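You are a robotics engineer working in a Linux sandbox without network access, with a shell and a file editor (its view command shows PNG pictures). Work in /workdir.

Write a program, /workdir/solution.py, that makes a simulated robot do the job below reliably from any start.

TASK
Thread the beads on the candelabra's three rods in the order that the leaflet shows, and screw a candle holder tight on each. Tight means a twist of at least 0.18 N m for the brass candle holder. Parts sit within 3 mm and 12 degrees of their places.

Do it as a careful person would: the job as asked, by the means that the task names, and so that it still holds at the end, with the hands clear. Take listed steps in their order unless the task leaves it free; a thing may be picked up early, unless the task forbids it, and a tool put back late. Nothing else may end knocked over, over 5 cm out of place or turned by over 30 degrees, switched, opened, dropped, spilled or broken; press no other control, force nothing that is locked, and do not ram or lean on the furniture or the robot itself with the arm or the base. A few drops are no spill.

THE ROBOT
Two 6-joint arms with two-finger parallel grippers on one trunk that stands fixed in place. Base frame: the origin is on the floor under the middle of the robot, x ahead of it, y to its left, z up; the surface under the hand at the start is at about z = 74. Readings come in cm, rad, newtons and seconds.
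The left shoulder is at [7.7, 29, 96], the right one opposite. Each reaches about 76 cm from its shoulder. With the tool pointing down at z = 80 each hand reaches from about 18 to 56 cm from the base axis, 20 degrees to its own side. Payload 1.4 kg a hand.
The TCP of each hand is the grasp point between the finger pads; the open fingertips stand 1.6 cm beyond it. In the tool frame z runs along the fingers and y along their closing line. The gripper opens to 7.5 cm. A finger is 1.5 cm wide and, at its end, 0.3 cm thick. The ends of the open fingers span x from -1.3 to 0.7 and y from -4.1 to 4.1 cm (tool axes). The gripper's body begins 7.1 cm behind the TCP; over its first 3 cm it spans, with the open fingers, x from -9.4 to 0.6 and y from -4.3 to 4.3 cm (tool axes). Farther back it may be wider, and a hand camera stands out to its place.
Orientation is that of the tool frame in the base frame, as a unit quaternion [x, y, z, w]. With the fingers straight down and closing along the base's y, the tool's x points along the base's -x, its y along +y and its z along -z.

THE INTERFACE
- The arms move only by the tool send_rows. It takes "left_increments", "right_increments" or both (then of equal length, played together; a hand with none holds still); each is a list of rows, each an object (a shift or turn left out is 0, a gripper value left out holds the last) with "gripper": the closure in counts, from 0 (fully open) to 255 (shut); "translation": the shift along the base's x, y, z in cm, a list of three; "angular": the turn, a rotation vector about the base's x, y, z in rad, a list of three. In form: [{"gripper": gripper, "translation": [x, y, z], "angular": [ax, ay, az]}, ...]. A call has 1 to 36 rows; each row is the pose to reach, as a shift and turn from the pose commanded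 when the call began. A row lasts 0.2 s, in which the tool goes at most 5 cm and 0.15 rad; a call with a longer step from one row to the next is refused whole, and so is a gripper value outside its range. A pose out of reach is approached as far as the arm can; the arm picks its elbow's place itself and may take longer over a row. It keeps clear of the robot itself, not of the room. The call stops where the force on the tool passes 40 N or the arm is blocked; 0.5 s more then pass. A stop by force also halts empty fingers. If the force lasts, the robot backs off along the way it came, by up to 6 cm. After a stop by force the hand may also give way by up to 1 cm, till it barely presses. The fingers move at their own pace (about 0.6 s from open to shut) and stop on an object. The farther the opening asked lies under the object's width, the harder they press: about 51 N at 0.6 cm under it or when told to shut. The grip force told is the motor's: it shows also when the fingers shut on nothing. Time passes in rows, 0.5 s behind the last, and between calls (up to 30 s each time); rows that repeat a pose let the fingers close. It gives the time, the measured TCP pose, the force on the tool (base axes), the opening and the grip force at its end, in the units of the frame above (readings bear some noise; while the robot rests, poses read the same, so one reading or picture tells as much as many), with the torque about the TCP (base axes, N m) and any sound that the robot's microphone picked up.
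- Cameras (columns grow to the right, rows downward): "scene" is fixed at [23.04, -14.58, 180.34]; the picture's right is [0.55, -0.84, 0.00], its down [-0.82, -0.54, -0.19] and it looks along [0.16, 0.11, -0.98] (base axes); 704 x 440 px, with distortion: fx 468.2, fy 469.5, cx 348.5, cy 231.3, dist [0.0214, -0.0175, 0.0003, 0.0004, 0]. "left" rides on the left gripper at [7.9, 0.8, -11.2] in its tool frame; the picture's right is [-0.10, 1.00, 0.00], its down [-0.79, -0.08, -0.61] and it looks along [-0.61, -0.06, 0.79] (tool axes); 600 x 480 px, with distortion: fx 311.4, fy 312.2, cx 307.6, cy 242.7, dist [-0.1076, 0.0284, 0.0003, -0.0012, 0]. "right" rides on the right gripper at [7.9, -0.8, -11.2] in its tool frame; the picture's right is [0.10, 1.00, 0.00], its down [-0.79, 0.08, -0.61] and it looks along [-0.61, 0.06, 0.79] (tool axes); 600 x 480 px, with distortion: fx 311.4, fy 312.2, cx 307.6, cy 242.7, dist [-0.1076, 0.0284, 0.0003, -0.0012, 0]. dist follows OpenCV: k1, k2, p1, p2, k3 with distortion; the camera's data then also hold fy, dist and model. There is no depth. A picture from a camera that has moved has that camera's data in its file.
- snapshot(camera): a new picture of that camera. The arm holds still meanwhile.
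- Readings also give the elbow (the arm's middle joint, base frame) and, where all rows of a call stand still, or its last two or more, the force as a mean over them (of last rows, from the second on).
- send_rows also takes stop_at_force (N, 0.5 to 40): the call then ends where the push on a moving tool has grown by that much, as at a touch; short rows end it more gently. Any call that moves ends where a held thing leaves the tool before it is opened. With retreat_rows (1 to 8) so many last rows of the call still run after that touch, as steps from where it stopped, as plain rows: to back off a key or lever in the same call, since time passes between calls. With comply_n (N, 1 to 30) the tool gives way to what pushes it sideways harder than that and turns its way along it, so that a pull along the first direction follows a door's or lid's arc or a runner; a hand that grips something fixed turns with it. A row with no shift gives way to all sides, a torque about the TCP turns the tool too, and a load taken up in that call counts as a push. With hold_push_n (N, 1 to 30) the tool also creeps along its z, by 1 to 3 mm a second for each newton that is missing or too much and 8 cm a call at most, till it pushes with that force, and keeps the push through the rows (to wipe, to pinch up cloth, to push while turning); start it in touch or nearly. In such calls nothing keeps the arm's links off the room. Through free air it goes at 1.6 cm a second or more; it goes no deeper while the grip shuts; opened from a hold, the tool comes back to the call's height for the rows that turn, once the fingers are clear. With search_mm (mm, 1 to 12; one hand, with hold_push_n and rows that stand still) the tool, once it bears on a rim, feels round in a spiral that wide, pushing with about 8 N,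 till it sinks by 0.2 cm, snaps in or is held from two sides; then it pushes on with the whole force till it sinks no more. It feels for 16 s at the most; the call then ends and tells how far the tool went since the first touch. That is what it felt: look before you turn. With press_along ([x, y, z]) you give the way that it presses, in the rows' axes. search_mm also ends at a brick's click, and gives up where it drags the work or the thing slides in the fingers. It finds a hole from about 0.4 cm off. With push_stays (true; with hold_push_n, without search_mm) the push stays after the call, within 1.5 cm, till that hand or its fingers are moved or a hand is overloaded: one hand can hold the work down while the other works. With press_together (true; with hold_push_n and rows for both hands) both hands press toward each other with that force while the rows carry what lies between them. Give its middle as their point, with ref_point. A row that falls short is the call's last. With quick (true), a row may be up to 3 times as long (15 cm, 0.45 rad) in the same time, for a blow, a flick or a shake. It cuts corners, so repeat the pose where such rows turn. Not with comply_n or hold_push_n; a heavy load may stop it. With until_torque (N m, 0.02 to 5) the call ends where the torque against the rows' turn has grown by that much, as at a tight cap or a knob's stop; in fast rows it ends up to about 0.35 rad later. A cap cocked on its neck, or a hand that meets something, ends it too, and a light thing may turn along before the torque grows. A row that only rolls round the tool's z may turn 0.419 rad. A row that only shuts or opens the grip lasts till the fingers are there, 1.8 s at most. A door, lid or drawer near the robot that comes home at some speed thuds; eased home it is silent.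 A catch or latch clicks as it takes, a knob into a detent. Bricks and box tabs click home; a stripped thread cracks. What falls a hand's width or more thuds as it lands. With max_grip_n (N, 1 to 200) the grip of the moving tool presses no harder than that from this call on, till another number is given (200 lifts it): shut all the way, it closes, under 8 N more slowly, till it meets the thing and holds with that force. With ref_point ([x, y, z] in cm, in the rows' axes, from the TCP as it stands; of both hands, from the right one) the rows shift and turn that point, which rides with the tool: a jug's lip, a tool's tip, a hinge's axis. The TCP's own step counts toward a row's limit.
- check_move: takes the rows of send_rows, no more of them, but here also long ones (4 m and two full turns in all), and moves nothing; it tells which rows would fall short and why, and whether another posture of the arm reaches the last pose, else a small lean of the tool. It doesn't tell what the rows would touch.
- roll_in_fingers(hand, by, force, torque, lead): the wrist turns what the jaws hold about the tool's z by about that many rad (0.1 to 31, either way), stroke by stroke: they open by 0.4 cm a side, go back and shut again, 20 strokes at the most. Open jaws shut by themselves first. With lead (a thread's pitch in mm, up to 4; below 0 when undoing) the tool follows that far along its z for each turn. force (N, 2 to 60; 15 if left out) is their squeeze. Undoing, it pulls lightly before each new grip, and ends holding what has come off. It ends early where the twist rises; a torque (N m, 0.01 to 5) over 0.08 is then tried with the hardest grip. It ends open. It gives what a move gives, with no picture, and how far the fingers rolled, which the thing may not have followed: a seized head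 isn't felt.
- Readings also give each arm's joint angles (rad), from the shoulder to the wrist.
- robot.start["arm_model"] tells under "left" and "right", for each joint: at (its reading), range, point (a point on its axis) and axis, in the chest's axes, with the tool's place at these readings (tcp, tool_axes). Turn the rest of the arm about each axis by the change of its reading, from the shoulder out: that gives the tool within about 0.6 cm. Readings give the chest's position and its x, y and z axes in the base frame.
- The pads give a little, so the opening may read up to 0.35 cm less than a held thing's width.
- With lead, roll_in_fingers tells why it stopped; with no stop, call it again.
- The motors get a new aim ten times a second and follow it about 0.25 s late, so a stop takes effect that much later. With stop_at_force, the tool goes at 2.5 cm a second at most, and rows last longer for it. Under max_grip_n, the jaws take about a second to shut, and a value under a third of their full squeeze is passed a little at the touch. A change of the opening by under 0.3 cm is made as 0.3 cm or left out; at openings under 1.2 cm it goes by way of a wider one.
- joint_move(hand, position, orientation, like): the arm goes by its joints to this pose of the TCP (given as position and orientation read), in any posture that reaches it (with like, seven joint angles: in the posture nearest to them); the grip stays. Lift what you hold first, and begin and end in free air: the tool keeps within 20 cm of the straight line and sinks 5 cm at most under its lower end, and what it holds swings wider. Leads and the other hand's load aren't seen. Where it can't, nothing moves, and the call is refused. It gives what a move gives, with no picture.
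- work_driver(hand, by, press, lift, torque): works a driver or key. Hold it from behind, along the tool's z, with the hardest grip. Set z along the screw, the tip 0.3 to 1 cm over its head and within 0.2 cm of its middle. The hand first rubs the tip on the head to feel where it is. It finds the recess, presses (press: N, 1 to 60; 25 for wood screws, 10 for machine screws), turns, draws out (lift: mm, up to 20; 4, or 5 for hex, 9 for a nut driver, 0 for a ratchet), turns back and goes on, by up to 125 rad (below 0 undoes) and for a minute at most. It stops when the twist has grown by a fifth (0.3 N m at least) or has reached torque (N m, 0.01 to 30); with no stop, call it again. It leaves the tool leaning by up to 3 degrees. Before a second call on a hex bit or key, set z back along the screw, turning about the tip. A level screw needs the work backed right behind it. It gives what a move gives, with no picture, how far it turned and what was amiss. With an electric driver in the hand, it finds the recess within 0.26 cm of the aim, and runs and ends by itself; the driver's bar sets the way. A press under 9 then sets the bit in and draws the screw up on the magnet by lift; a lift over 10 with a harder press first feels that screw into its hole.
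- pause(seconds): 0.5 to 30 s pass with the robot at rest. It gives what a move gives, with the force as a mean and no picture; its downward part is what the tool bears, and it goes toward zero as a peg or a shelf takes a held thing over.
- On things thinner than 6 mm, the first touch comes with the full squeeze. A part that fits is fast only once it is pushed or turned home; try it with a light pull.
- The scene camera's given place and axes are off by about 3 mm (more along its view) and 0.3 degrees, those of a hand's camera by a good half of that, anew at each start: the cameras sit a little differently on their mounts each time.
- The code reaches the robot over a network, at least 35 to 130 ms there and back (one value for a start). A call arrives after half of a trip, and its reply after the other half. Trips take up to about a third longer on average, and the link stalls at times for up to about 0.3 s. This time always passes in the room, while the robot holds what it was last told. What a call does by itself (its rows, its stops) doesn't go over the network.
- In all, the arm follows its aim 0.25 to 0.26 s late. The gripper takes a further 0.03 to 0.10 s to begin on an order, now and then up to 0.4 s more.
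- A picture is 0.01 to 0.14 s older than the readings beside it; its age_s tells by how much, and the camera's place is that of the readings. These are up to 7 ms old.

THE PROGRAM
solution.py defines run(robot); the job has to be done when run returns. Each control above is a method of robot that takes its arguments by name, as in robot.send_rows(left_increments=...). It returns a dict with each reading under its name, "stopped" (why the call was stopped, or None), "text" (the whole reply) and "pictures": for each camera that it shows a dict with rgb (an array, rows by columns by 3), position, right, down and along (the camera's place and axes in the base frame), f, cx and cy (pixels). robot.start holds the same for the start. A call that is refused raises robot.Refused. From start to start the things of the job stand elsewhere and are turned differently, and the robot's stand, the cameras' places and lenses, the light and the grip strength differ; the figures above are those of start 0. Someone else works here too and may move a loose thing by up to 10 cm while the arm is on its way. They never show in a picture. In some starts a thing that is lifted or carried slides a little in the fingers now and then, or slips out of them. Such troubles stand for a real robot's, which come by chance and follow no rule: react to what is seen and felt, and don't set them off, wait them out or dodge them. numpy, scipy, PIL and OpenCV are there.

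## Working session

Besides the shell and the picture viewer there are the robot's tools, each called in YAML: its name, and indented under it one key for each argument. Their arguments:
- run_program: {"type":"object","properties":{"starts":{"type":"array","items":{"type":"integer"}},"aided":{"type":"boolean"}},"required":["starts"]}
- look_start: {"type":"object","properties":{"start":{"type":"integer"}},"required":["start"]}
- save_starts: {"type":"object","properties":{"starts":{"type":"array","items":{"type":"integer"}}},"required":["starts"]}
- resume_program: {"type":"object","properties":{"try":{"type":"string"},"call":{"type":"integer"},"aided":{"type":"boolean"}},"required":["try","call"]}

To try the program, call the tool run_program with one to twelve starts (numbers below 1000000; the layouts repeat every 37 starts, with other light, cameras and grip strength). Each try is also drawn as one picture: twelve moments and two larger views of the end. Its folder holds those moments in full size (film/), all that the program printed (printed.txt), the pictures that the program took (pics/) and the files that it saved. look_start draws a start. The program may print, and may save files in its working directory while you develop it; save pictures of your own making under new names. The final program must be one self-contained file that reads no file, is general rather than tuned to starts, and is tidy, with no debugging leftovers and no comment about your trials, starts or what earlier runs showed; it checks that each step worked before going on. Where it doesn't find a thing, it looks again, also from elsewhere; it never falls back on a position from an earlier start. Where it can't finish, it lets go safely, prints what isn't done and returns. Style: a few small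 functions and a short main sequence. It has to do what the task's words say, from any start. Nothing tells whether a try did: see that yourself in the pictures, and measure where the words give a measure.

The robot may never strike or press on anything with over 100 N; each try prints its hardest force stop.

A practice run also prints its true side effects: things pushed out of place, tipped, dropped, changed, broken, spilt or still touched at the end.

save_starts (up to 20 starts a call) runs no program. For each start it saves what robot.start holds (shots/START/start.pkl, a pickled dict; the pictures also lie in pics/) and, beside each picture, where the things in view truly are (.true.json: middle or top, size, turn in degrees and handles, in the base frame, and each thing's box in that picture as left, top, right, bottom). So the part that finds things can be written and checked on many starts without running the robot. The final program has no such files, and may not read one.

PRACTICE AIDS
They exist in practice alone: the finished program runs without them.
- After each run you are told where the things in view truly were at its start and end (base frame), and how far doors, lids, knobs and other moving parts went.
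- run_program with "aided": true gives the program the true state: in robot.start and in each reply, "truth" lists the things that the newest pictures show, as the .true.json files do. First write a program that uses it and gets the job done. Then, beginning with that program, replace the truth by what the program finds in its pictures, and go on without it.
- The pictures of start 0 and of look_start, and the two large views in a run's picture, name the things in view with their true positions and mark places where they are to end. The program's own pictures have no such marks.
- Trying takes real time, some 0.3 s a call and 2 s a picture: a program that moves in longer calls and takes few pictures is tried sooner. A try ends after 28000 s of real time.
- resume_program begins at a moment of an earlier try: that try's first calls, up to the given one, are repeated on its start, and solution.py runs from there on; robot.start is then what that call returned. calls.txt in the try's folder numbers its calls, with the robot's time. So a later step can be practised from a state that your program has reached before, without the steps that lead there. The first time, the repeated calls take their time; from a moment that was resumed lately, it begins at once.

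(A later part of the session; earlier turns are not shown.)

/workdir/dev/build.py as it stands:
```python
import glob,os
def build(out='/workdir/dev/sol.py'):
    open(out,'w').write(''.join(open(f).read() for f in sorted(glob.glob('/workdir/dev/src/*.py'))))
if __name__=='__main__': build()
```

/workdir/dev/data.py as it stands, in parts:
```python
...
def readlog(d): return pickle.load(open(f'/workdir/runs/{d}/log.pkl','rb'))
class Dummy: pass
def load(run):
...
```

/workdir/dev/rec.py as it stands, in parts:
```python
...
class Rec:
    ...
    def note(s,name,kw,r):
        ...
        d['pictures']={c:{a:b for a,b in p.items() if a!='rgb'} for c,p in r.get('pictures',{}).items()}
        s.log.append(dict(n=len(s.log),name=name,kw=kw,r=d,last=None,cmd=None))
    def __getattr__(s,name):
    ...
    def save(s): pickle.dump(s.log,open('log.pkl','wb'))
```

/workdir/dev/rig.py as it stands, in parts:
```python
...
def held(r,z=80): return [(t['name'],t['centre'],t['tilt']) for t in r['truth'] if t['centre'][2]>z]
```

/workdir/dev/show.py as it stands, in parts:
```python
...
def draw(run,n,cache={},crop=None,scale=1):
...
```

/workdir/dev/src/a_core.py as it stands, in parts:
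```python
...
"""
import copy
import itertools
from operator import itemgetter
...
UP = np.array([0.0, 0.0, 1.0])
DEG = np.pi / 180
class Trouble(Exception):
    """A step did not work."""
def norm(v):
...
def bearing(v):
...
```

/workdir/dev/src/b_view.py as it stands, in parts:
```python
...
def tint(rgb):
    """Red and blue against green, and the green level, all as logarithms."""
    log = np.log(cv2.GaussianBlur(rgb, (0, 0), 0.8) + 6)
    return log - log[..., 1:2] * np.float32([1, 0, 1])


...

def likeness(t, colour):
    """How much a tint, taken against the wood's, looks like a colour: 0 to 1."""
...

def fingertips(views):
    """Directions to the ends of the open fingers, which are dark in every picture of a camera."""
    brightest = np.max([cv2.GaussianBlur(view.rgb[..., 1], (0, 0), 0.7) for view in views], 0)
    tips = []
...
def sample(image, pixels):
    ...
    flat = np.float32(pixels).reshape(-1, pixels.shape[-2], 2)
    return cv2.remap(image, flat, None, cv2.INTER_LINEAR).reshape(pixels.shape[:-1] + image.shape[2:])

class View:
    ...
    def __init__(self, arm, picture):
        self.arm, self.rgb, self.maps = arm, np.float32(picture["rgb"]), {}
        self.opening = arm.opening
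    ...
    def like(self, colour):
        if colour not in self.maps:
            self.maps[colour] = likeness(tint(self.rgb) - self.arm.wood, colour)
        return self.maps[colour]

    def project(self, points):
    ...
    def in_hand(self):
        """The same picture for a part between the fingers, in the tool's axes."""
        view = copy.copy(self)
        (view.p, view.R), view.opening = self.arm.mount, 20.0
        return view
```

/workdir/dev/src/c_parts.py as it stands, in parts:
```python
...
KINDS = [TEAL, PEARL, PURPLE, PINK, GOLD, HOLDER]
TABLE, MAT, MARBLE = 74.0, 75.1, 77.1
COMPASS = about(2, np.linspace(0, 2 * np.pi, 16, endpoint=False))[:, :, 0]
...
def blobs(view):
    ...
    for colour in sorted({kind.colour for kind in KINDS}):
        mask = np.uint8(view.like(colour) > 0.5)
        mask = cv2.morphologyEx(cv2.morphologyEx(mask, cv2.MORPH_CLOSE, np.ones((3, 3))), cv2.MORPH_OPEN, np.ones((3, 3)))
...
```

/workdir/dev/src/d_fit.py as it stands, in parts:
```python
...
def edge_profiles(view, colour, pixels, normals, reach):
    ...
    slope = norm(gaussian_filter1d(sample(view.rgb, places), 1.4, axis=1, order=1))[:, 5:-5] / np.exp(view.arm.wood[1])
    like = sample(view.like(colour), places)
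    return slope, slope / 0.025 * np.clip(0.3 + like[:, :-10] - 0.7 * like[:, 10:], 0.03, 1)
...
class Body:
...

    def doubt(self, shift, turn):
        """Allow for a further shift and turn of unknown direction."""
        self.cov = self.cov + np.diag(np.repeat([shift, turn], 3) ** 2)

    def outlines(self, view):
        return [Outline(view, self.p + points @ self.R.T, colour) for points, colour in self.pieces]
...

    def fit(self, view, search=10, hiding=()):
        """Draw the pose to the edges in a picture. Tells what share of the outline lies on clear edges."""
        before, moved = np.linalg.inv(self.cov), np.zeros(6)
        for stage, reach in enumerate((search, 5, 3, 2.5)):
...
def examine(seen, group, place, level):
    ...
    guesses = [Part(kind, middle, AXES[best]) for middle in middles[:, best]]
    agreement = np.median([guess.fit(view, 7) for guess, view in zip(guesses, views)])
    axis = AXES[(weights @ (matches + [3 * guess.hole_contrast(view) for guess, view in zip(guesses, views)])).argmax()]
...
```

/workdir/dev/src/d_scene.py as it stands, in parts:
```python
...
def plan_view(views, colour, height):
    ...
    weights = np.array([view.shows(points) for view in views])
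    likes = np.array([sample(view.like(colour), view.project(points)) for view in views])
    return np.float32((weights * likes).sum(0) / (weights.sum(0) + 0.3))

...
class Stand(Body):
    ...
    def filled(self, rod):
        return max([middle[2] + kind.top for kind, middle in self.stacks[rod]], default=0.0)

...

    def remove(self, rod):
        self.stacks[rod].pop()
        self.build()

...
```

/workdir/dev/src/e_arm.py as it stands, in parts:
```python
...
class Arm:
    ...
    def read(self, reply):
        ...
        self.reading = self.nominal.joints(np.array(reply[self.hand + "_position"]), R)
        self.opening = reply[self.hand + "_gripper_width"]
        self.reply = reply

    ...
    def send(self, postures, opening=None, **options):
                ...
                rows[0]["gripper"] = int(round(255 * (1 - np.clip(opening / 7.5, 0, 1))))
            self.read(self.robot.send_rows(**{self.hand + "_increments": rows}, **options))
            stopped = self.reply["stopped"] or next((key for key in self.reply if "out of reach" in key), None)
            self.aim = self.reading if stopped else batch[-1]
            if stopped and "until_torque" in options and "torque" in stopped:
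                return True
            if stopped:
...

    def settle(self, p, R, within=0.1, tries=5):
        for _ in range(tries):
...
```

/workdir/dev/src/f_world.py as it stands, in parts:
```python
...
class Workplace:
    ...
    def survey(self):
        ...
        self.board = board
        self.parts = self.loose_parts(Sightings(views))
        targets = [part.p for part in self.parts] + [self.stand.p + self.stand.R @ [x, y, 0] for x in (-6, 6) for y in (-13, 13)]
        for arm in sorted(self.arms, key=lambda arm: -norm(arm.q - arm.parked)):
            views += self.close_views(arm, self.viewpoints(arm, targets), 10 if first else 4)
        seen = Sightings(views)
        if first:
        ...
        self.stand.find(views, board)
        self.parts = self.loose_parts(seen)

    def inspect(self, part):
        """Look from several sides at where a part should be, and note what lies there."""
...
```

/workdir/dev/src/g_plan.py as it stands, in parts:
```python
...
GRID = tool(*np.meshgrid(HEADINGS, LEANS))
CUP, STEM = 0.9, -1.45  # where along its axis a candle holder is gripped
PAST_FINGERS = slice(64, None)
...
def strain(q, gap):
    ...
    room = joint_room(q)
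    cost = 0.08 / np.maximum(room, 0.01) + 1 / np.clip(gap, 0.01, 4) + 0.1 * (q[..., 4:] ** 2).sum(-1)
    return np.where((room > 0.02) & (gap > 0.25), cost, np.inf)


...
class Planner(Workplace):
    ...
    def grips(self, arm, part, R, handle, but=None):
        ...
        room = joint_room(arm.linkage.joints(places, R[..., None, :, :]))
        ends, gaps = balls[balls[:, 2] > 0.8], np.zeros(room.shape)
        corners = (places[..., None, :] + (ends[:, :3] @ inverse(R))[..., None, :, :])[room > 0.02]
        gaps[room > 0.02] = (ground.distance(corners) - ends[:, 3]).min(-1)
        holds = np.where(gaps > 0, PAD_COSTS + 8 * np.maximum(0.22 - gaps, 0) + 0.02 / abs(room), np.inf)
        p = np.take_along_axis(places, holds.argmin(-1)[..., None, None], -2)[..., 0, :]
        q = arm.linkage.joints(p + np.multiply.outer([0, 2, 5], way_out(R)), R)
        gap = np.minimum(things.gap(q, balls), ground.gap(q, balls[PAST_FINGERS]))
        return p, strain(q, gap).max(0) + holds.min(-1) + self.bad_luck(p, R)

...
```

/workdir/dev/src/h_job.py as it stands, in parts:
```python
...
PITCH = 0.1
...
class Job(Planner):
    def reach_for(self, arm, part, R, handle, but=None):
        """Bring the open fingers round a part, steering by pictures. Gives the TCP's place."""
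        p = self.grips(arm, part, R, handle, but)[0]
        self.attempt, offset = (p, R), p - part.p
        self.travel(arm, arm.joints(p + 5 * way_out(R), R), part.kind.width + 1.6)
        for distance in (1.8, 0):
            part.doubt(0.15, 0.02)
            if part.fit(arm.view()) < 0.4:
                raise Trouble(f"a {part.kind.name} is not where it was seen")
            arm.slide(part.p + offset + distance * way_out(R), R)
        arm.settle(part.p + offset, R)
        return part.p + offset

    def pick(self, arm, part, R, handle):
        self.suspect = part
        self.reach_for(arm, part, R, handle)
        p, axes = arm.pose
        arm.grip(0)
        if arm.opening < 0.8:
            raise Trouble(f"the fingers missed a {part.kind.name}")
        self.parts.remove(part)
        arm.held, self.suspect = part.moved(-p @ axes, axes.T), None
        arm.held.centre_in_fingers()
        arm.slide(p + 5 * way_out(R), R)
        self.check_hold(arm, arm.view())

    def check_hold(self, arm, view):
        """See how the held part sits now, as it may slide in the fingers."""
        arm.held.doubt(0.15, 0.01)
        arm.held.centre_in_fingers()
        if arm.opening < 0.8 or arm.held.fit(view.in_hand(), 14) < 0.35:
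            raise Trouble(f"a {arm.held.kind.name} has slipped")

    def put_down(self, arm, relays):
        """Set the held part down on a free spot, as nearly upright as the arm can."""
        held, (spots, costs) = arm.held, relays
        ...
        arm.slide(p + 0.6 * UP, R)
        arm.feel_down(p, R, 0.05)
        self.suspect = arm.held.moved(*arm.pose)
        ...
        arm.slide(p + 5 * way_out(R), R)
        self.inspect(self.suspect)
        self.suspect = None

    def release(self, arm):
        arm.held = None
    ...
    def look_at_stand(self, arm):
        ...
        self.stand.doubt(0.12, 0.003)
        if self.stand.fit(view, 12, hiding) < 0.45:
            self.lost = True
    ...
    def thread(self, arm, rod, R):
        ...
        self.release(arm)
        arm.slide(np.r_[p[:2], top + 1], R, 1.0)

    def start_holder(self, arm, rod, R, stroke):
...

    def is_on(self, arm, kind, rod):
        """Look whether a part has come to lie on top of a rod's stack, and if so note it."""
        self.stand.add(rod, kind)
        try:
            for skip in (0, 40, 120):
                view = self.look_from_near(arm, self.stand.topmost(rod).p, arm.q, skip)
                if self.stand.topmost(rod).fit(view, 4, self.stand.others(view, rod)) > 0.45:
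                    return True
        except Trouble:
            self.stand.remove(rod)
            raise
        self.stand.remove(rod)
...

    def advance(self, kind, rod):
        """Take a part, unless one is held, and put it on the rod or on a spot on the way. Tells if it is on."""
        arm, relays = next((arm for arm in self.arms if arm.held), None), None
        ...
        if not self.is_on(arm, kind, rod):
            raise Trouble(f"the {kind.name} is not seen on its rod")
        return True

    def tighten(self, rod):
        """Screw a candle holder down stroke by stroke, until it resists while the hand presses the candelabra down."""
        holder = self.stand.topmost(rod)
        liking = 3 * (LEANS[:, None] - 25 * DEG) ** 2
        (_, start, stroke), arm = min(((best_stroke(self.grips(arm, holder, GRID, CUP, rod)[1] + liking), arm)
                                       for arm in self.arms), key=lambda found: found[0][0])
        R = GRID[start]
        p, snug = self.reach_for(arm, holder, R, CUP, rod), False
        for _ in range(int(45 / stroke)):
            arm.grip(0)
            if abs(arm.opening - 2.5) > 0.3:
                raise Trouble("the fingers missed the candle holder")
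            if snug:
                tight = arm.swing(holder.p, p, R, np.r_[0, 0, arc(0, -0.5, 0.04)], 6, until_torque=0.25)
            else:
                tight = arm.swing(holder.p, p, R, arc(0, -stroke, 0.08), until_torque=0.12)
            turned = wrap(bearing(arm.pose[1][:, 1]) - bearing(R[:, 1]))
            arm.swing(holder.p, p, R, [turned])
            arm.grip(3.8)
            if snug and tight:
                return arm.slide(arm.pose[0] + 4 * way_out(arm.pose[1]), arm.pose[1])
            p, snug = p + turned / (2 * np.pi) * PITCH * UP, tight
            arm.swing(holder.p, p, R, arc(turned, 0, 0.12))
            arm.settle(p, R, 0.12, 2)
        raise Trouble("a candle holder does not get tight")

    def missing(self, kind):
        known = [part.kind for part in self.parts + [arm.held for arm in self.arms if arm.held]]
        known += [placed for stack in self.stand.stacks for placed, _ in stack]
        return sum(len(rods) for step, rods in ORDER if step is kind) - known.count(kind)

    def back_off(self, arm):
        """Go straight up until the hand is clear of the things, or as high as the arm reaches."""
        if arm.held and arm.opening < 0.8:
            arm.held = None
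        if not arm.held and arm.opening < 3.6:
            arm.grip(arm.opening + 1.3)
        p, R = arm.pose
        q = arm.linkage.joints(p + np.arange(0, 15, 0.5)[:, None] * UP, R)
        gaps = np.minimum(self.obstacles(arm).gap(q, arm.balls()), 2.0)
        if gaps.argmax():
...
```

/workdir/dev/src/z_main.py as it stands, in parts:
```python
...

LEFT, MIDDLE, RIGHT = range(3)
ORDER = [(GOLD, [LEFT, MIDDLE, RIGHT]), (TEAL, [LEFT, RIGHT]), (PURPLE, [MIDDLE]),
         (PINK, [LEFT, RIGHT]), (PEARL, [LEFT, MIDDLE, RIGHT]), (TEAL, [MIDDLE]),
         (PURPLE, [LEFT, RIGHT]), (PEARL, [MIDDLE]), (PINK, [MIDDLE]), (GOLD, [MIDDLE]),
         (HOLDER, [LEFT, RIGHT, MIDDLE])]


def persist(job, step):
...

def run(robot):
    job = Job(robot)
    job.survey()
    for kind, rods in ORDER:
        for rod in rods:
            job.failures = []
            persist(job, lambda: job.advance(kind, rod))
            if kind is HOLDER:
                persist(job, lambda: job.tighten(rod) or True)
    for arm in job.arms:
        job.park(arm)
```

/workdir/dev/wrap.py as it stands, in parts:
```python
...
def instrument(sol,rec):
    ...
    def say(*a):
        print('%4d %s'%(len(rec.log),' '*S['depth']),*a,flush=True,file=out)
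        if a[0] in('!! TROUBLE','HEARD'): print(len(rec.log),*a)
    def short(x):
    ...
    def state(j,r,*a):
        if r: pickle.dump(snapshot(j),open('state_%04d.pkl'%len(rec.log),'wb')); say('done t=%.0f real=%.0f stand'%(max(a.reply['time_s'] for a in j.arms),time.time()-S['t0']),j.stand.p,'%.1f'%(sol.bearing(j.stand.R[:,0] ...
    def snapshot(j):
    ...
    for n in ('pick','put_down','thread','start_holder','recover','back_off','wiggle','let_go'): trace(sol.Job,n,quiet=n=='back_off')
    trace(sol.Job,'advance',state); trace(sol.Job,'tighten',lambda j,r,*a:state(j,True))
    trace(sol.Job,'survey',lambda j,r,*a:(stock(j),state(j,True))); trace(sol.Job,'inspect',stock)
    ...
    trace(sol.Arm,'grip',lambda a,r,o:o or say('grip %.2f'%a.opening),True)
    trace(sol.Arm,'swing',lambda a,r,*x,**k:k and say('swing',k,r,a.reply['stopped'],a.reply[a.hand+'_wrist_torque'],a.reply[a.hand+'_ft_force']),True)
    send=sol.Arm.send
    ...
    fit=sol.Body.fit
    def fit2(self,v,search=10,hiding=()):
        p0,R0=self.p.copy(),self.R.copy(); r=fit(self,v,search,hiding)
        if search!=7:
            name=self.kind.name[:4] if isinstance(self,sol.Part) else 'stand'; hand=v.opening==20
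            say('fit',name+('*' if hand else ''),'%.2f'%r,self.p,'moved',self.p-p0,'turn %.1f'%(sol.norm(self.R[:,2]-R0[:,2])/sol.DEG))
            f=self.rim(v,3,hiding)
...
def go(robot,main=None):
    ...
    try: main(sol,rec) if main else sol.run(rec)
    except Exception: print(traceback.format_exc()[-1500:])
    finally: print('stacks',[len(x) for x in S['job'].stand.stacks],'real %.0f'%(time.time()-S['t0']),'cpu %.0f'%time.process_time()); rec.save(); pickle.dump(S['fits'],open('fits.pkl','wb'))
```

```bash
cd /workdir/dev && cat > ed.py <<'E'
def sub(f,a,b):
    f='/workdir/dev/src/'+f; s=open(f).read(); assert s.count(a)==1,(f,a,s.count(a)); open(f,'w').write(s.replace(a,b))
def between(f,a,b,new):
    f='/workdir/dev/src/'+f; s=open(f).read(); assert s.count(a)==1,(f,a,s.count(a)); i=s.index(a); j=s.index(b,i) if b else len(s); open(f,'w').write(s[:i]+new+s[j:])
E
python3 - <<'E'
from ed import *
# pictures: keep them small
sub('b_view.py','cv2.GaussianBlur(rgb, (0, 0), 0.8)','cv2.GaussianBlur(np.float32(rgb), (0, 0), 0.8)')
sub('b_view.py','cv2.GaussianBlur(view.rgb[..., 1], (0, 0), 0.7)','cv2.GaussianBlur(np.float32(view.rgb[..., 1]), (0, 0), 0.7)')
sub('b_view.py','return cv2.remap(image, flat, None, cv2.INTER_LINEAR).reshape(','return np.float32(cv2.remap(image, flat, None, cv2.INTER_LINEAR)).reshape(')
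sub('b_view.py','np.float32(picture["rgb"])','np.ascontiguousarray(picture["rgb"], np.uint8)')
sub('b_view.py','''        if colour not in self.maps:
            self.maps[colour] = likeness(tint(self.rgb) - self.arm.wood, colour)
        return self.maps[colour]
''','''        """How much each pixel looks like a colour: 0 to 255."""
        if not self.maps:
            t = tint(self.rgb) - self.arm.wood
            self.maps = {name: np.uint8(255 * np.clip(0.5 + np.min(margins, 0), 0, 1)) for name, margins in colour_margins(t).items()}
        return self.maps[colour]
''')
between('b_view.py','def likeness(t, colour):','def fingertips','''def colour_margins(t):
    """By how much a tint, taken against the wood's, passes each test of each colour."""
    red, level, blue = np.ascontiguousarray(np.moveaxis(t, -1, 0))
    return {"teal": [(-0.5 - red) / 0.3],
            "purple": [(blue - 0.55) / 0.25, (blue - red - 0.35) / 0.2],
            "pink": [(red - 0.28) / 0.2, (blue - 0.3) / 0.15, (red + 0.35 - blue) / 0.2],
            "gold": [(0.14 * np.minimum(level, 0.3) - 0.19 - blue) / 0.15],
            "pale": [(blue - 0.085) / 0.08, (level + 0.6) / 0.3, (0.2 - abs(red + 0.07)) / 0.1],
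            "marble": [(blue - 0.085) / 0.08, (level + 0.3) / 0.3, (0.2 - abs(red + 0.07)) / 0.1],
            "felt": [(blue - 0.06) / 0.08, (-0.55 - level) / 0.3, (0.15 - abs(red - 0.08)) / 0.08]}


''')
sub('b_view.py','''        """The same picture for a part between the fingers, in the tool's axes."""
        view = copy.copy(self)
''','''        """The same picture for a part between the fingers, in the tool's axes. There a pearl may have any shade."""
        anywhere = np.full_like(self.like("pale"), 255)
        view = copy.copy(self)
        view.maps = dict(self.maps, pale=anywhere)
''')
sub('c_parts.py','view.like(colour) > 0.5','view.like(colour) > 127')
sub('d_fit.py','like = sample(view.like(colour), places)','like = sample(view.like(colour), places) / 255')
sub('d_scene.py','view.project(points)) for view in views])\n    return','view.project(points)) / 255 for view in views])\n    return')
# fits
between('d_fit.py','    def doubt(self','    def outlines','''    def doubt(self, shift, turn):
        """Allow for a further shift and turn of unknown direction."""
        self.cov = self.cov + np.diag(np.r_[shift * np.ones(3), turn * np.ones(3)] ** 2)

''')
between('d_fit.py','''    def fit(self, view''','''        before, moved''','''    def fit(self, view, least, search=12, hiding=()):
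        """Take the pose that a picture shows, and tell what share of the outline then lies on clear edges.

        Under the least share the pose stays as it was, and the answer is 0.
        """
        near, far = copy.copy(self), copy.copy(self)
        best, share = near, near.draw_to_edges(view, 4, hiding)
        if share < 0.8:
            best, share = max((best, share), (far, far.draw_to_edges(view, search, hiding) - 0.05), key=itemgetter(1))
        if share < least:
            return 0.0
        self.p, self.R, self.cov = best.p, best.R, best.cov
        return share

    def draw_to_edges(self, view, search, hiding):
''')
sub('d_fit.py','guess.fit(view, 7)','guess.draw_to_edges(view, 7, ())')
sub('d_scene.py','default=0.0)','default=0.15)')
sub('d_scene.py','''    def remove(self, rod):
        self.stacks[rod].pop()
''','''    def keep(self, rod, count):
        del self.stacks[rod][count:]
''')
# arm
sub('e_arm.py','''            self.read(self.robot.send_rows(**{self.hand + "_increments": rows}, **options))
''','''            try:
                self.read(self.robot.send_rows(**{self.hand + "_increments": rows}, **options))
            except self.robot.Refused as refusal:
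                raise Trouble(f"a move of the {self.hand} arm was refused: {refusal}") from None
''')
sub('e_arm.py','''        self.opening = reply[self.hand + "_gripper_width"]
''','''        self.opening, self.squeeze = reply[self.hand + "_gripper_width"], reply[self.hand + "_grasp_force"]
''')
sub('e_arm.py','def settle(self, p, R, within=0.1, tries=5)','def settle(self, p, R, within=0.12, tries=4)')
# planner
sub('g_plan.py','CUP, STEM = 0.9, -1.45','CUP, STEM = 1.0, -1.5')
sub('g_plan.py','''0.1 * (q[..., 4:] ** 2).sum(-1)
''','''0.1 * (q[..., 4:] ** 2).sum(-1)
    cost += 0.15 / np.maximum(q[..., 2], 0.2) ** 2
''')
sub('g_plan.py','''        ends, gaps = balls[balls[:, 2] > 0.8], np.zeros(room.shape)
''','''        ends = np.vstack([fingers[fingers[:, 2] > 0.8] for fingers in (balls, hand_balls(arm.hand, part.kind.width))])
        gaps = np.zeros(room.shape)
''')
sub('g_plan.py','PAD_COSTS + 8 * np.maximum(0.22 - gaps, 0) + 0.02 / abs(room)','PAD_COSTS + np.interp(gaps, [0, 0.22, 0.6], [2.2, 0.4, 0]) + 0.02 / abs(room)')
sub('g_plan.py','''        gap = np.minimum(things.gap(q, balls), ground.gap(q, balls[PAST_FINGERS]))
''','''        gap = np.minimum(things.gap(q, balls), ground.gap(q, balls[balls[:, 2] < 0]))
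''')
# world
sub('f_world.py','''        self.parts = self.loose_parts(Sightings(views))
        targets = [part.p for part in self.parts] + [self.stand.p + self.stand.R @ [x, y, 0] for x in (-6, 6) for y in (-13, 13)]
        for arm in sorted(self.arms, key=lambda arm: -norm(arm.q - arm.parked)):
            views += self.close_views(arm, self.viewpoints(arm, targets), 10 if first else 4)
''','''        self.note(self.loose_parts(Sightings(views)))
        targets = [part.p for part in self.parts] + [self.stand.p + self.stand.R @ [x, y, 0] for x in (-6, 6) for y in (-13, 13)]
        targets += list(board.middle + (self.random.uniform(-1, 1, (0 if first else 40, 3)) * [24, 50, 0] + MAT * UP) @ board.axes.T)
        for arm in sorted(self.arms, key=lambda arm: -norm(arm.q - arm.parked)):
            views += self.close_views(arm, self.viewpoints(arm, targets), 10 if first else 6)
''')
between('f_world.py','''        self.parts = self.loose_parts(seen)

    def inspect''',None,'''        self.note(self.loose_parts(seen))
        self.lost = False

    def missing(self, kind):
        known = [part.kind for part in self.parts + [arm.held for arm in self.arms if arm.held]]
        known += [placed for stack in self.stand.stacks for placed, _ in stack]
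        return [needed for needed, _ in STEPS].count(kind) - known.count(kind)

    def note(self, found):
        """Note the parts just seen, and keep earlier ones unless these take their place or make up their number."""
        earlier, self.parts = self.parts, list(found)
        for old in earlier:
            if self.missing(old.kind) > 0 and all(norm(new.p - old.p) > 1.8 for new in found):
                self.parts.append(old)

    def inspect(self, part):
        """Look from several sides at where a part should be, and note what lies there."""
        arm, postures = max(((arm, self.viewpoints(arm, [part.p])) for arm in self.arms), key=lambda found: len(found[1]))
        found = self.loose_parts(Sightings(self.close_views(arm, postures, 4)))
        kept = [old for old in self.parts if old is not part]
        found = [new for new in found if norm(new.p - part.p) < 4 or all(norm(new.p - old.p) > 1.8 for old in kept)]
        self.inspected += [new for new in found if norm(new.p - part.p) < 4]
        self.parts = found + [old for old in kept if all(norm(new.p - old.p) > 1.8 for new in found)]
        self.suspect = None
''')
sub('c_parts.py','''TABLE, MAT, MARBLE''','''LEFT, MIDDLE, RIGHT = range(3)
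LEAFLET = [(GOLD, [LEFT, MIDDLE, RIGHT]), (TEAL, [LEFT, RIGHT]), (PURPLE, [MIDDLE]),
           (PINK, [LEFT, RIGHT]), (PEARL, [LEFT, MIDDLE, RIGHT]), (TEAL, [MIDDLE]),
           (PURPLE, [LEFT, RIGHT]), (PEARL, [MIDDLE]), (PINK, [MIDDLE]), (GOLD, [MIDDLE]),
           (HOLDER, [LEFT, RIGHT, MIDDLE])]
STEPS = [(kind, rod) for kind, rods in LEAFLET for rod in rods]
TABLE, MAT, MARBLE''')
# job
between('h_job.py','    def reach_for','    def put_down','''    def reach_for(self, arm, part, R, handle, but=None):
        """Bring the open fingers round a part, steering by pictures. Gives the TCP's place."""
        p = self.grips(arm, part, R, handle, but)[0]
        self.attempt, offset = (p, R), p - part.p
        self.travel(arm, arm.joints(p + 5 * way_out(R), R), part.kind.width + 1.6)
        part.cov = np.zeros((6, 6))
        for distance in (1.8, 0):
            part.doubt(np.array([0.25, 0.25, 0.02]), 0.01 if part.upright else 0.06)
            if not part.fit(arm.view(), 0.4):
                raise Trouble(f"a {part.kind.name} is not where it was seen")
            arm.slide(part.p + offset + distance * way_out(R), R)
        arm.settle(part.p + offset, R)
        return part.p + offset

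    def pick(self, arm, part, R, handle):
        self.suspect = part
        self.reach_for(arm, part, R, handle)
        p, axes = arm.pose
        arm.grip(0)
        if arm.opening < 0.8 or (part.upright or handle == CUP) and abs(arm.opening + 0.15 - part.kind.width) > 0.3:
            raise Trouble(f"the fingers missed a {part.kind.name}")
        self.parts.remove(part)
        arm.held, self.suspect = part.moved(-p @ axes, axes.T), None
        arm.slide(p + 5 * way_out(R), R)
        self.check_hold(arm, arm.view())

    def check_hold(self, arm, view):
        """See how the held part sits now, as it may slide in the fingers."""
        if arm.opening < 0.8:
            raise Trouble(f"a {arm.held.kind.name} has slipped out of the fingers")
        arm.held.doubt(0.15, 0.01)
        arm.held.centre_in_fingers()
        arm.held.fit(view.in_hand(), 0.45, 16)

''')
sub('h_job.py','''        arm.feel_down(p, R, 0.05)''','''        arm.feel_down(p, R, -0.1)''')
sub('h_job.py','''        self.inspect(self.suspect)
        self.suspect = None

    def release''','''        self.inspect(self.suspect)

    def release''')
sub('h_job.py','if self.stand.fit(view, 12, hiding) < 0.45:','if not self.stand.fit(view, 0.55, 14, hiding):')
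sub('h_job.py','''        arm.slide(np.r_[p[:2], top + 1], R, 1.0)''','''        arm.slide(np.r_[p[:2], top + 1], R, 1.0)
        self.back_off(arm)''')
between('h_job.py','    def is_on','    def advance','''    def is_on(self, arm, kind, rod):
        """Look whether a part has come to lie on top of a rod's stack, and if so note it."""
        self.stand.add(rod, kind)
        for skip in (0, 40, 120):
            view = self.look_from_near(arm, self.stand.topmost(rod).p, arm.q, skip)
            if self.stand.topmost(rod).fit(view, 0.5, 5, self.stand.others(view, rod)):
                return True
        self.stand.keep(rod, -1)
        return False

''')
between('h_job.py','    def tighten',None,'''    def tighten(self, rod):
        """Screw a candle holder down stroke by stroke, and tighten it while the hand presses the candelabra down."""
        holder = self.stand.topmost(rod)
        liking = 3 * (LEANS[:, None] - 25 * DEG) ** 2
        (cost, start, stroke), arm = min(((best_stroke(self.grips(arm, holder, GRID, CUP, rod)[1] + liking), arm)
                                          for arm in self.arms), key=lambda found: found[0][0])
        if cost == np.inf:
            raise Trouble("no arm can turn the candle holder")
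        R = GRID[start]
        p, snug, total = self.reach_for(arm, holder, R, CUP, rod), False, 0
        for _ in range(int(45 / stroke)):
            arm.grip(0)
            if abs(arm.opening + 0.15 - HOLDER.width) > 0.3:
                raise Trouble("the fingers missed the candle holder")
            if snug:
                arm.swing(holder.p, p, R, [0, 0], 6)
                tight = arm.swing(holder.p, p, R, arc(0, -0.5, 0.03), 6, until_torque=0.25)
            else:
                tight = arm.swing(holder.p, p, R, arc(0, -stroke, 0.08), until_torque=0.12)
            turned = wrap(bearing(arm.pose[1][:, 1]) - bearing(R[:, 1]))
            if snug and not tight:
                arm.swing(holder.p, p, R, [turned])
            arm.grip(3.8)
            if snug and tight:
                return arm.slide(arm.pose[0] + 4 * way_out(arm.pose[1]), arm.pose[1])
            p, snug = p + turned / (2 * np.pi) * PITCH * UP, tight
            arm.swing(holder.p, p, R, arc(turned, 0, 0.14))
            arm.settle(p, R, 0.15, 2)
        raise Trouble("a candle holder does not get tight")

    def back_off(self, arm):
        """Go straight up until the hand is clear of the things, or as high as the arm reaches."""
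        if arm.opening < 0.8 or arm.squeeze > 5 and not arm.held:
            self.release(arm)
        p, R = arm.pose
        q = arm.linkage.joints(p + np.arange(0, 15, 0.5)[:, None] * UP, R)
        gaps = np.minimum(self.obstacles(arm).gap(q, arm.balls()), 2.0)
        if gaps.argmax():
            arm.go(q[1:gaps.argmax() + 1])

    def recover(self, kind, rod):
        """After a trouble: get clear, and find out anew where things are."""
        self.failures, self.attempt = self.failures + [self.attempt] * bool(self.attempt), None
        for arm in self.arms:
            self.back_off(arm)
        if self.lost:
            self.survey()
        if self.suspect:
            self.inspect(self.suspect)
        nearer = min(self.arms, key=lambda arm: norm(arm.linkage.shoulder - self.stand.tip(rod)))
        if self.missing(kind) > 0 and not self.is_on(nearer, kind, rod):
            self.survey()

    def put_on(self, kind, rod):
        """Put a part on a rod, and screw it tight if it is a candle holder, recovering from troubles on the way."""
        stack, trouble, self.failures = self.stand.stacks[rod], None, []
        before = len(stack)
        for _ in range(16):
            try:
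                if trouble:
                    self.stand.keep(rod, before)
                    self.recover(kind, rod)
                    trouble = None
                if len(stack) == before:
                    self.advance(kind, rod)
                if len(stack) > before:
                    return kind is HOLDER and self.tighten(rod)
            except Trouble as error:
                trouble = error
        raise trouble or Trouble(f"could not bring a {kind.name} to its rod")

    def take_stock(self):
        """Survey the table, and again if something has not been found."""
        for tries_left in (2, 1, 0):
            try:
                self.survey()
                if tries_left < 2 or not any(self.missing(kind) > 0 for kind in KINDS):
                    return
            except Trouble:
                if not tries_left:
                    raise

    def clear_away(self):
        """Set down what is still held, and take both hands away from the work."""
        for arm in self.arms:
            with contextlib.suppress(Trouble):
                self.back_off(arm)
                if arm.held:
                    self.put_down(arm, self.relay_costs(arm.held.kind, self.onward_costs(arm.held.kind, MIDDLE)))
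        for arm in 2 * self.arms:
            with contextlib.suppress(Trouble):
                self.back_off(arm)
                self.park(arm)
''')
sub('h_job.py','''            raise Trouble(f"the {kind.name} is not seen on its rod")
        return True
''','''            raise Trouble(f"the {kind.name} is not seen on its rod")
''')
sub('h_job.py',' on a spot on the way. Tells if it is on."""',' on a spot on the way."""')
sub('h_job.py','p, snug, total = self.reach_for(arm, holder, R, CUP, rod), False, 0','p, snug = self.reach_for(arm, holder, R, CUP, rod), False')
sub('a_core.py','import copy\n','import contextlib\nimport copy\n')
open('/workdir/dev/src/z_main.py','w').write('''

def run(robot):
    job, to_do = Job(robot), list(STEPS)
    try:
        job.take_stock()
        while to_do:
            job.put_on(*to_do[0])
            to_do.pop(0)
    except Trouble as trouble:
        print(f"Stopped because {trouble}. Not done:")
        for kind, rod in to_do:
            print(f"  {kind.name} on the {('left', 'middle', 'right')[rod]} rod")
    finally:
        job.clear_away()
''')
f='/workdir/dev/wrap.py'; s=open(f).read()
s=s.replace("trace(sol.Job,'advance',state); trace(sol.Job,'tighten',lambda j,r,*a:state(j,True))","trace(sol.Job,'advance',lambda j,r,k,rod:state(j,k is sol.HOLDER)); trace(sol.Job,'tighten'); trace(sol.Job,'put_on',lambda j,r,*a:state(j,True),True)")
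s=s.replace("""    def fit2(self,v,search=10,hiding=()):
        p0,R0=self.p.copy(),self.R.copy(); r=fit(self,v,search,hiding)
        if search!=7:""","""    draw=sol.Body.draw_to_edges
    def draw2(self,*a): r=draw(self,*a); S['raw'].append(r); return r
    sol.Body.draw_to_edges=draw2; S['raw']=[]
    def fit2(self,v,least,search=12,hiding=()):
        p0,R0=self.p.copy(),self.R.copy(); S['raw']=[]; r=fit(self,v,least,search,hiding)
        if 1:""").replace("'%.2f'%r,self.p,'moved'","'%.2f'%r,np.array(S['raw']) if len(S['raw'])>1 else '',self.p,'moved'")
s=s.replace("say('swing',k,r,a.reply['stopped'],a.reply","say('swing',k['until_torque'],r,(a.reply['stopped'] or '')[:18],'turned %.2f'%sol.wrap(sol.bearing(a.pose[1][:,1])-sol.bearing(x[2][:,1])),'real %.0f'%(time.time()-S['t0']),a.reply")
s=s.replace("print(traceback.format_exc()[-1500:])","print(traceback.format_exc()[-700:])")
s=s.replace("if a[0] in('!! TROUBLE','HEARD'): print(len(rec.log),*a)","if a[0] in('!! TROUBLE','HEARD') and str(a[1])!=S.get('last'): print(len(rec.log),str(a[1])[:100]); S['last']=str(a[1])")
s=s.replace("if r: pickle.dump(","if r: rec.save(); pickle.dump(S['fits'],open('fits.pkl','wb')); pickle.dump(")
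open(f,'w').write(s)
f='/workdir/dev/rec.py'; s=open(f).read(); s=s.replace("last=None,cmd=None","real=time.time()"); open(f,'w').write(s)
E
python3 build.py; export OMP_NUM_THREADS=1 OPENBLAS_NUM_THREADS=1; time python3 t_plan.py 15 7; cat > t_far.py <<'E'
from data import *
W=pickle.load(open('world.pkl','rb')); run='016_start18'
r=Dummy(); r.start=readlog(run)[0]['r']; w=Planner(r); E,w.board,w.stand.p,w.stand.R,P=W[run]
for a,e in zip(w.arms,E): a.set_errors(e)
w.parts=[Part(KINDS[k],p,a) for k,p,a in P]
part=min(w.parts,key=lambda p:norm(p.p[:2]-(70,3)));print([w.stand.tip(i) for i in range(3)])
for arm in w.arms:
 balls=hand_balls(arm.hand,3.5); h0=bearing(part.p-arm.linkage.shoulder)
 for dh in range(-35,36,5):
    R=tool(h0+dh*DEG,52.5*DEG); p=part.p-R@(0.2,0,1.4); q=arm.linkage.joints(p,R); c,ra=arm.linkage.balls(q,balls); c=c[0]; c[:len(balls)]=p+balls[:,:3]@R.T
    d=w.things(arm,part).distance(c)-ra
    print(arm.hand,round((h0/DEG+dh)),q,'things %.2f'%d.min(),d.argmin(),c[d.argmin()])
E
python3 t_far.py
```

```text
[array([62.22 ,  1.204, 88.6  ]), array([61. , -6.5, 91.8]), array([ 59.78 , -14.204,  88.6  ])]
left -58 [-0.285  1.677 -0.151  0.621 -0.554 -0.485] things -0.18 4 [66.801  3.944 77.443]
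left -53 [-0.298  1.649 -0.085  0.543 -0.482 -0.405] things -0.18 4 [66.756  3.671 77.443]
left -48 [-0.312  1.625 -0.03   0.48  -0.407 -0.329] things -0.73 101 [59.601 15.586 77.106]
left -43 [-0.327  1.532  0.167  0.351 -0.33  -0.257] things -0.50 101 [58.569 14.641 77.106]
left -38 [-0.343  1.463  0.311  0.256 -0.25  -0.188] things -0.18 4 [66.767  2.842 77.443]
left -33 [-0.36   1.43   0.383  0.204 -0.169 -0.122] things -0.15 4 [66.818  2.57  77.443]
left -28 [-0.377  1.413  0.419  0.177 -0.087 -0.057] things -0.67 101 [56.019 11.319 77.106]
left -23 [-0.394  1.408  0.431  0.169 -0.004  0.007] things -1.87 101 [55.373 10.078 77.106]
left -18 [-0.411  1.413  0.419  0.179  0.078  0.071] things -2.04 101 [54.837  8.785 77.106]
left -13 [-0.428  1.43   0.381  0.208  0.161  0.136] things -0.92 101 [54.416  7.451 77.106]
left -8 [-0.445  1.464  0.308  0.261  0.241  0.202] things -1.54 101 [54.113  6.085 77.106]
left -3 [-0.461  1.535  0.158  0.36   0.321  0.271] things -2.81 101 [53.93   4.698 77.106]
left 2 [-0.476  1.624 -0.032  0.487  0.398  0.342] things -3.00 101 [53.868  3.3   77.106]
left 7 [-0.49   1.648 -0.088  0.552  0.473  0.418] things -2.33 90 [61.358  2.172 88.066]
left 12 [-0.503  1.676 -0.154  0.63   0.544  0.499] things -2.77 90 [61.488  1.431 88.066]
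right -7 [ 0.589  1.692 -0.234  0.675 -0.545 -0.495] things -2.83 101 [53.928  4.679 77.106]
right -2 [ 0.576  1.663 -0.167  0.597 -0.473 -0.414] things -2.99 101 [53.868  3.281 77.106]
right 3 [ 0.562  1.639 -0.111  0.532 -0.399 -0.339] things -1.76 101 [53.93   1.883 77.106]
right 8 [ 0.547  1.62  -0.065  0.48  -0.322 -0.267] things -2.34 90 [61.359  2.162 88.066]
right 13 [ 0.531  1.605 -0.03   0.44  -0.242 -0.199] things -2.77 90 [61.491  1.421 88.066]
right 18 [ 0.515  1.595 -0.005  0.412 -0.161 -0.133] things -2.89 90 [61.686  0.695 88.066]
right 23 [ 0.498  1.525  0.139  0.329 -0.079 -0.069] things -2.28 90 [61.944 -0.012 88.066]
right 28 [ 0.481  1.51   0.172  0.308  0.003 -0.005] things -1.60 90 [62.262 -0.693 88.066]
right 33 [0.465 1.524 0.141 0.327 0.086 0.058] things -1.48 101 [56.777 -5.917 77.106]
right 38 [ 0.448  1.595 -0.005  0.41   0.168  0.123] things -1.54 101 [57.63  -7.026 77.106]
right 43 [ 0.432  1.605 -0.029  0.437  0.249  0.189] things -1.54 101 [58.577 -8.057 77.106]
right 48 [ 0.416  1.62  -0.064  0.476  0.329  0.257] things -1.54 101 [59.609 -9.001 77.106]
right 53 [ 0.401  1.64  -0.109  0.527  0.406  0.328] things -1.54 101 [60.72  -9.852 77.106]
right 58 [ 0.387  1.664 -0.165  0.59   0.481  0.403] things -1.54 101 [ 61.901 -10.603  77.106]
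right 63 [ 0.374  1.692 -0.232  0.668  0.553  0.484] things -1.54 101 [ 63.143 -11.248  77.106]Traceback (most recent call last):
  File "/workdir/dev/t_plan.py", line 9, in <module>
    for kind,rods in ORDER:
                     ^^^^^
NameError: name 'ORDER' is not defined. Did you mean: 'HOLDER'?

real	0m0.867s
user	0m0.468s
sys	0m0.161s
```

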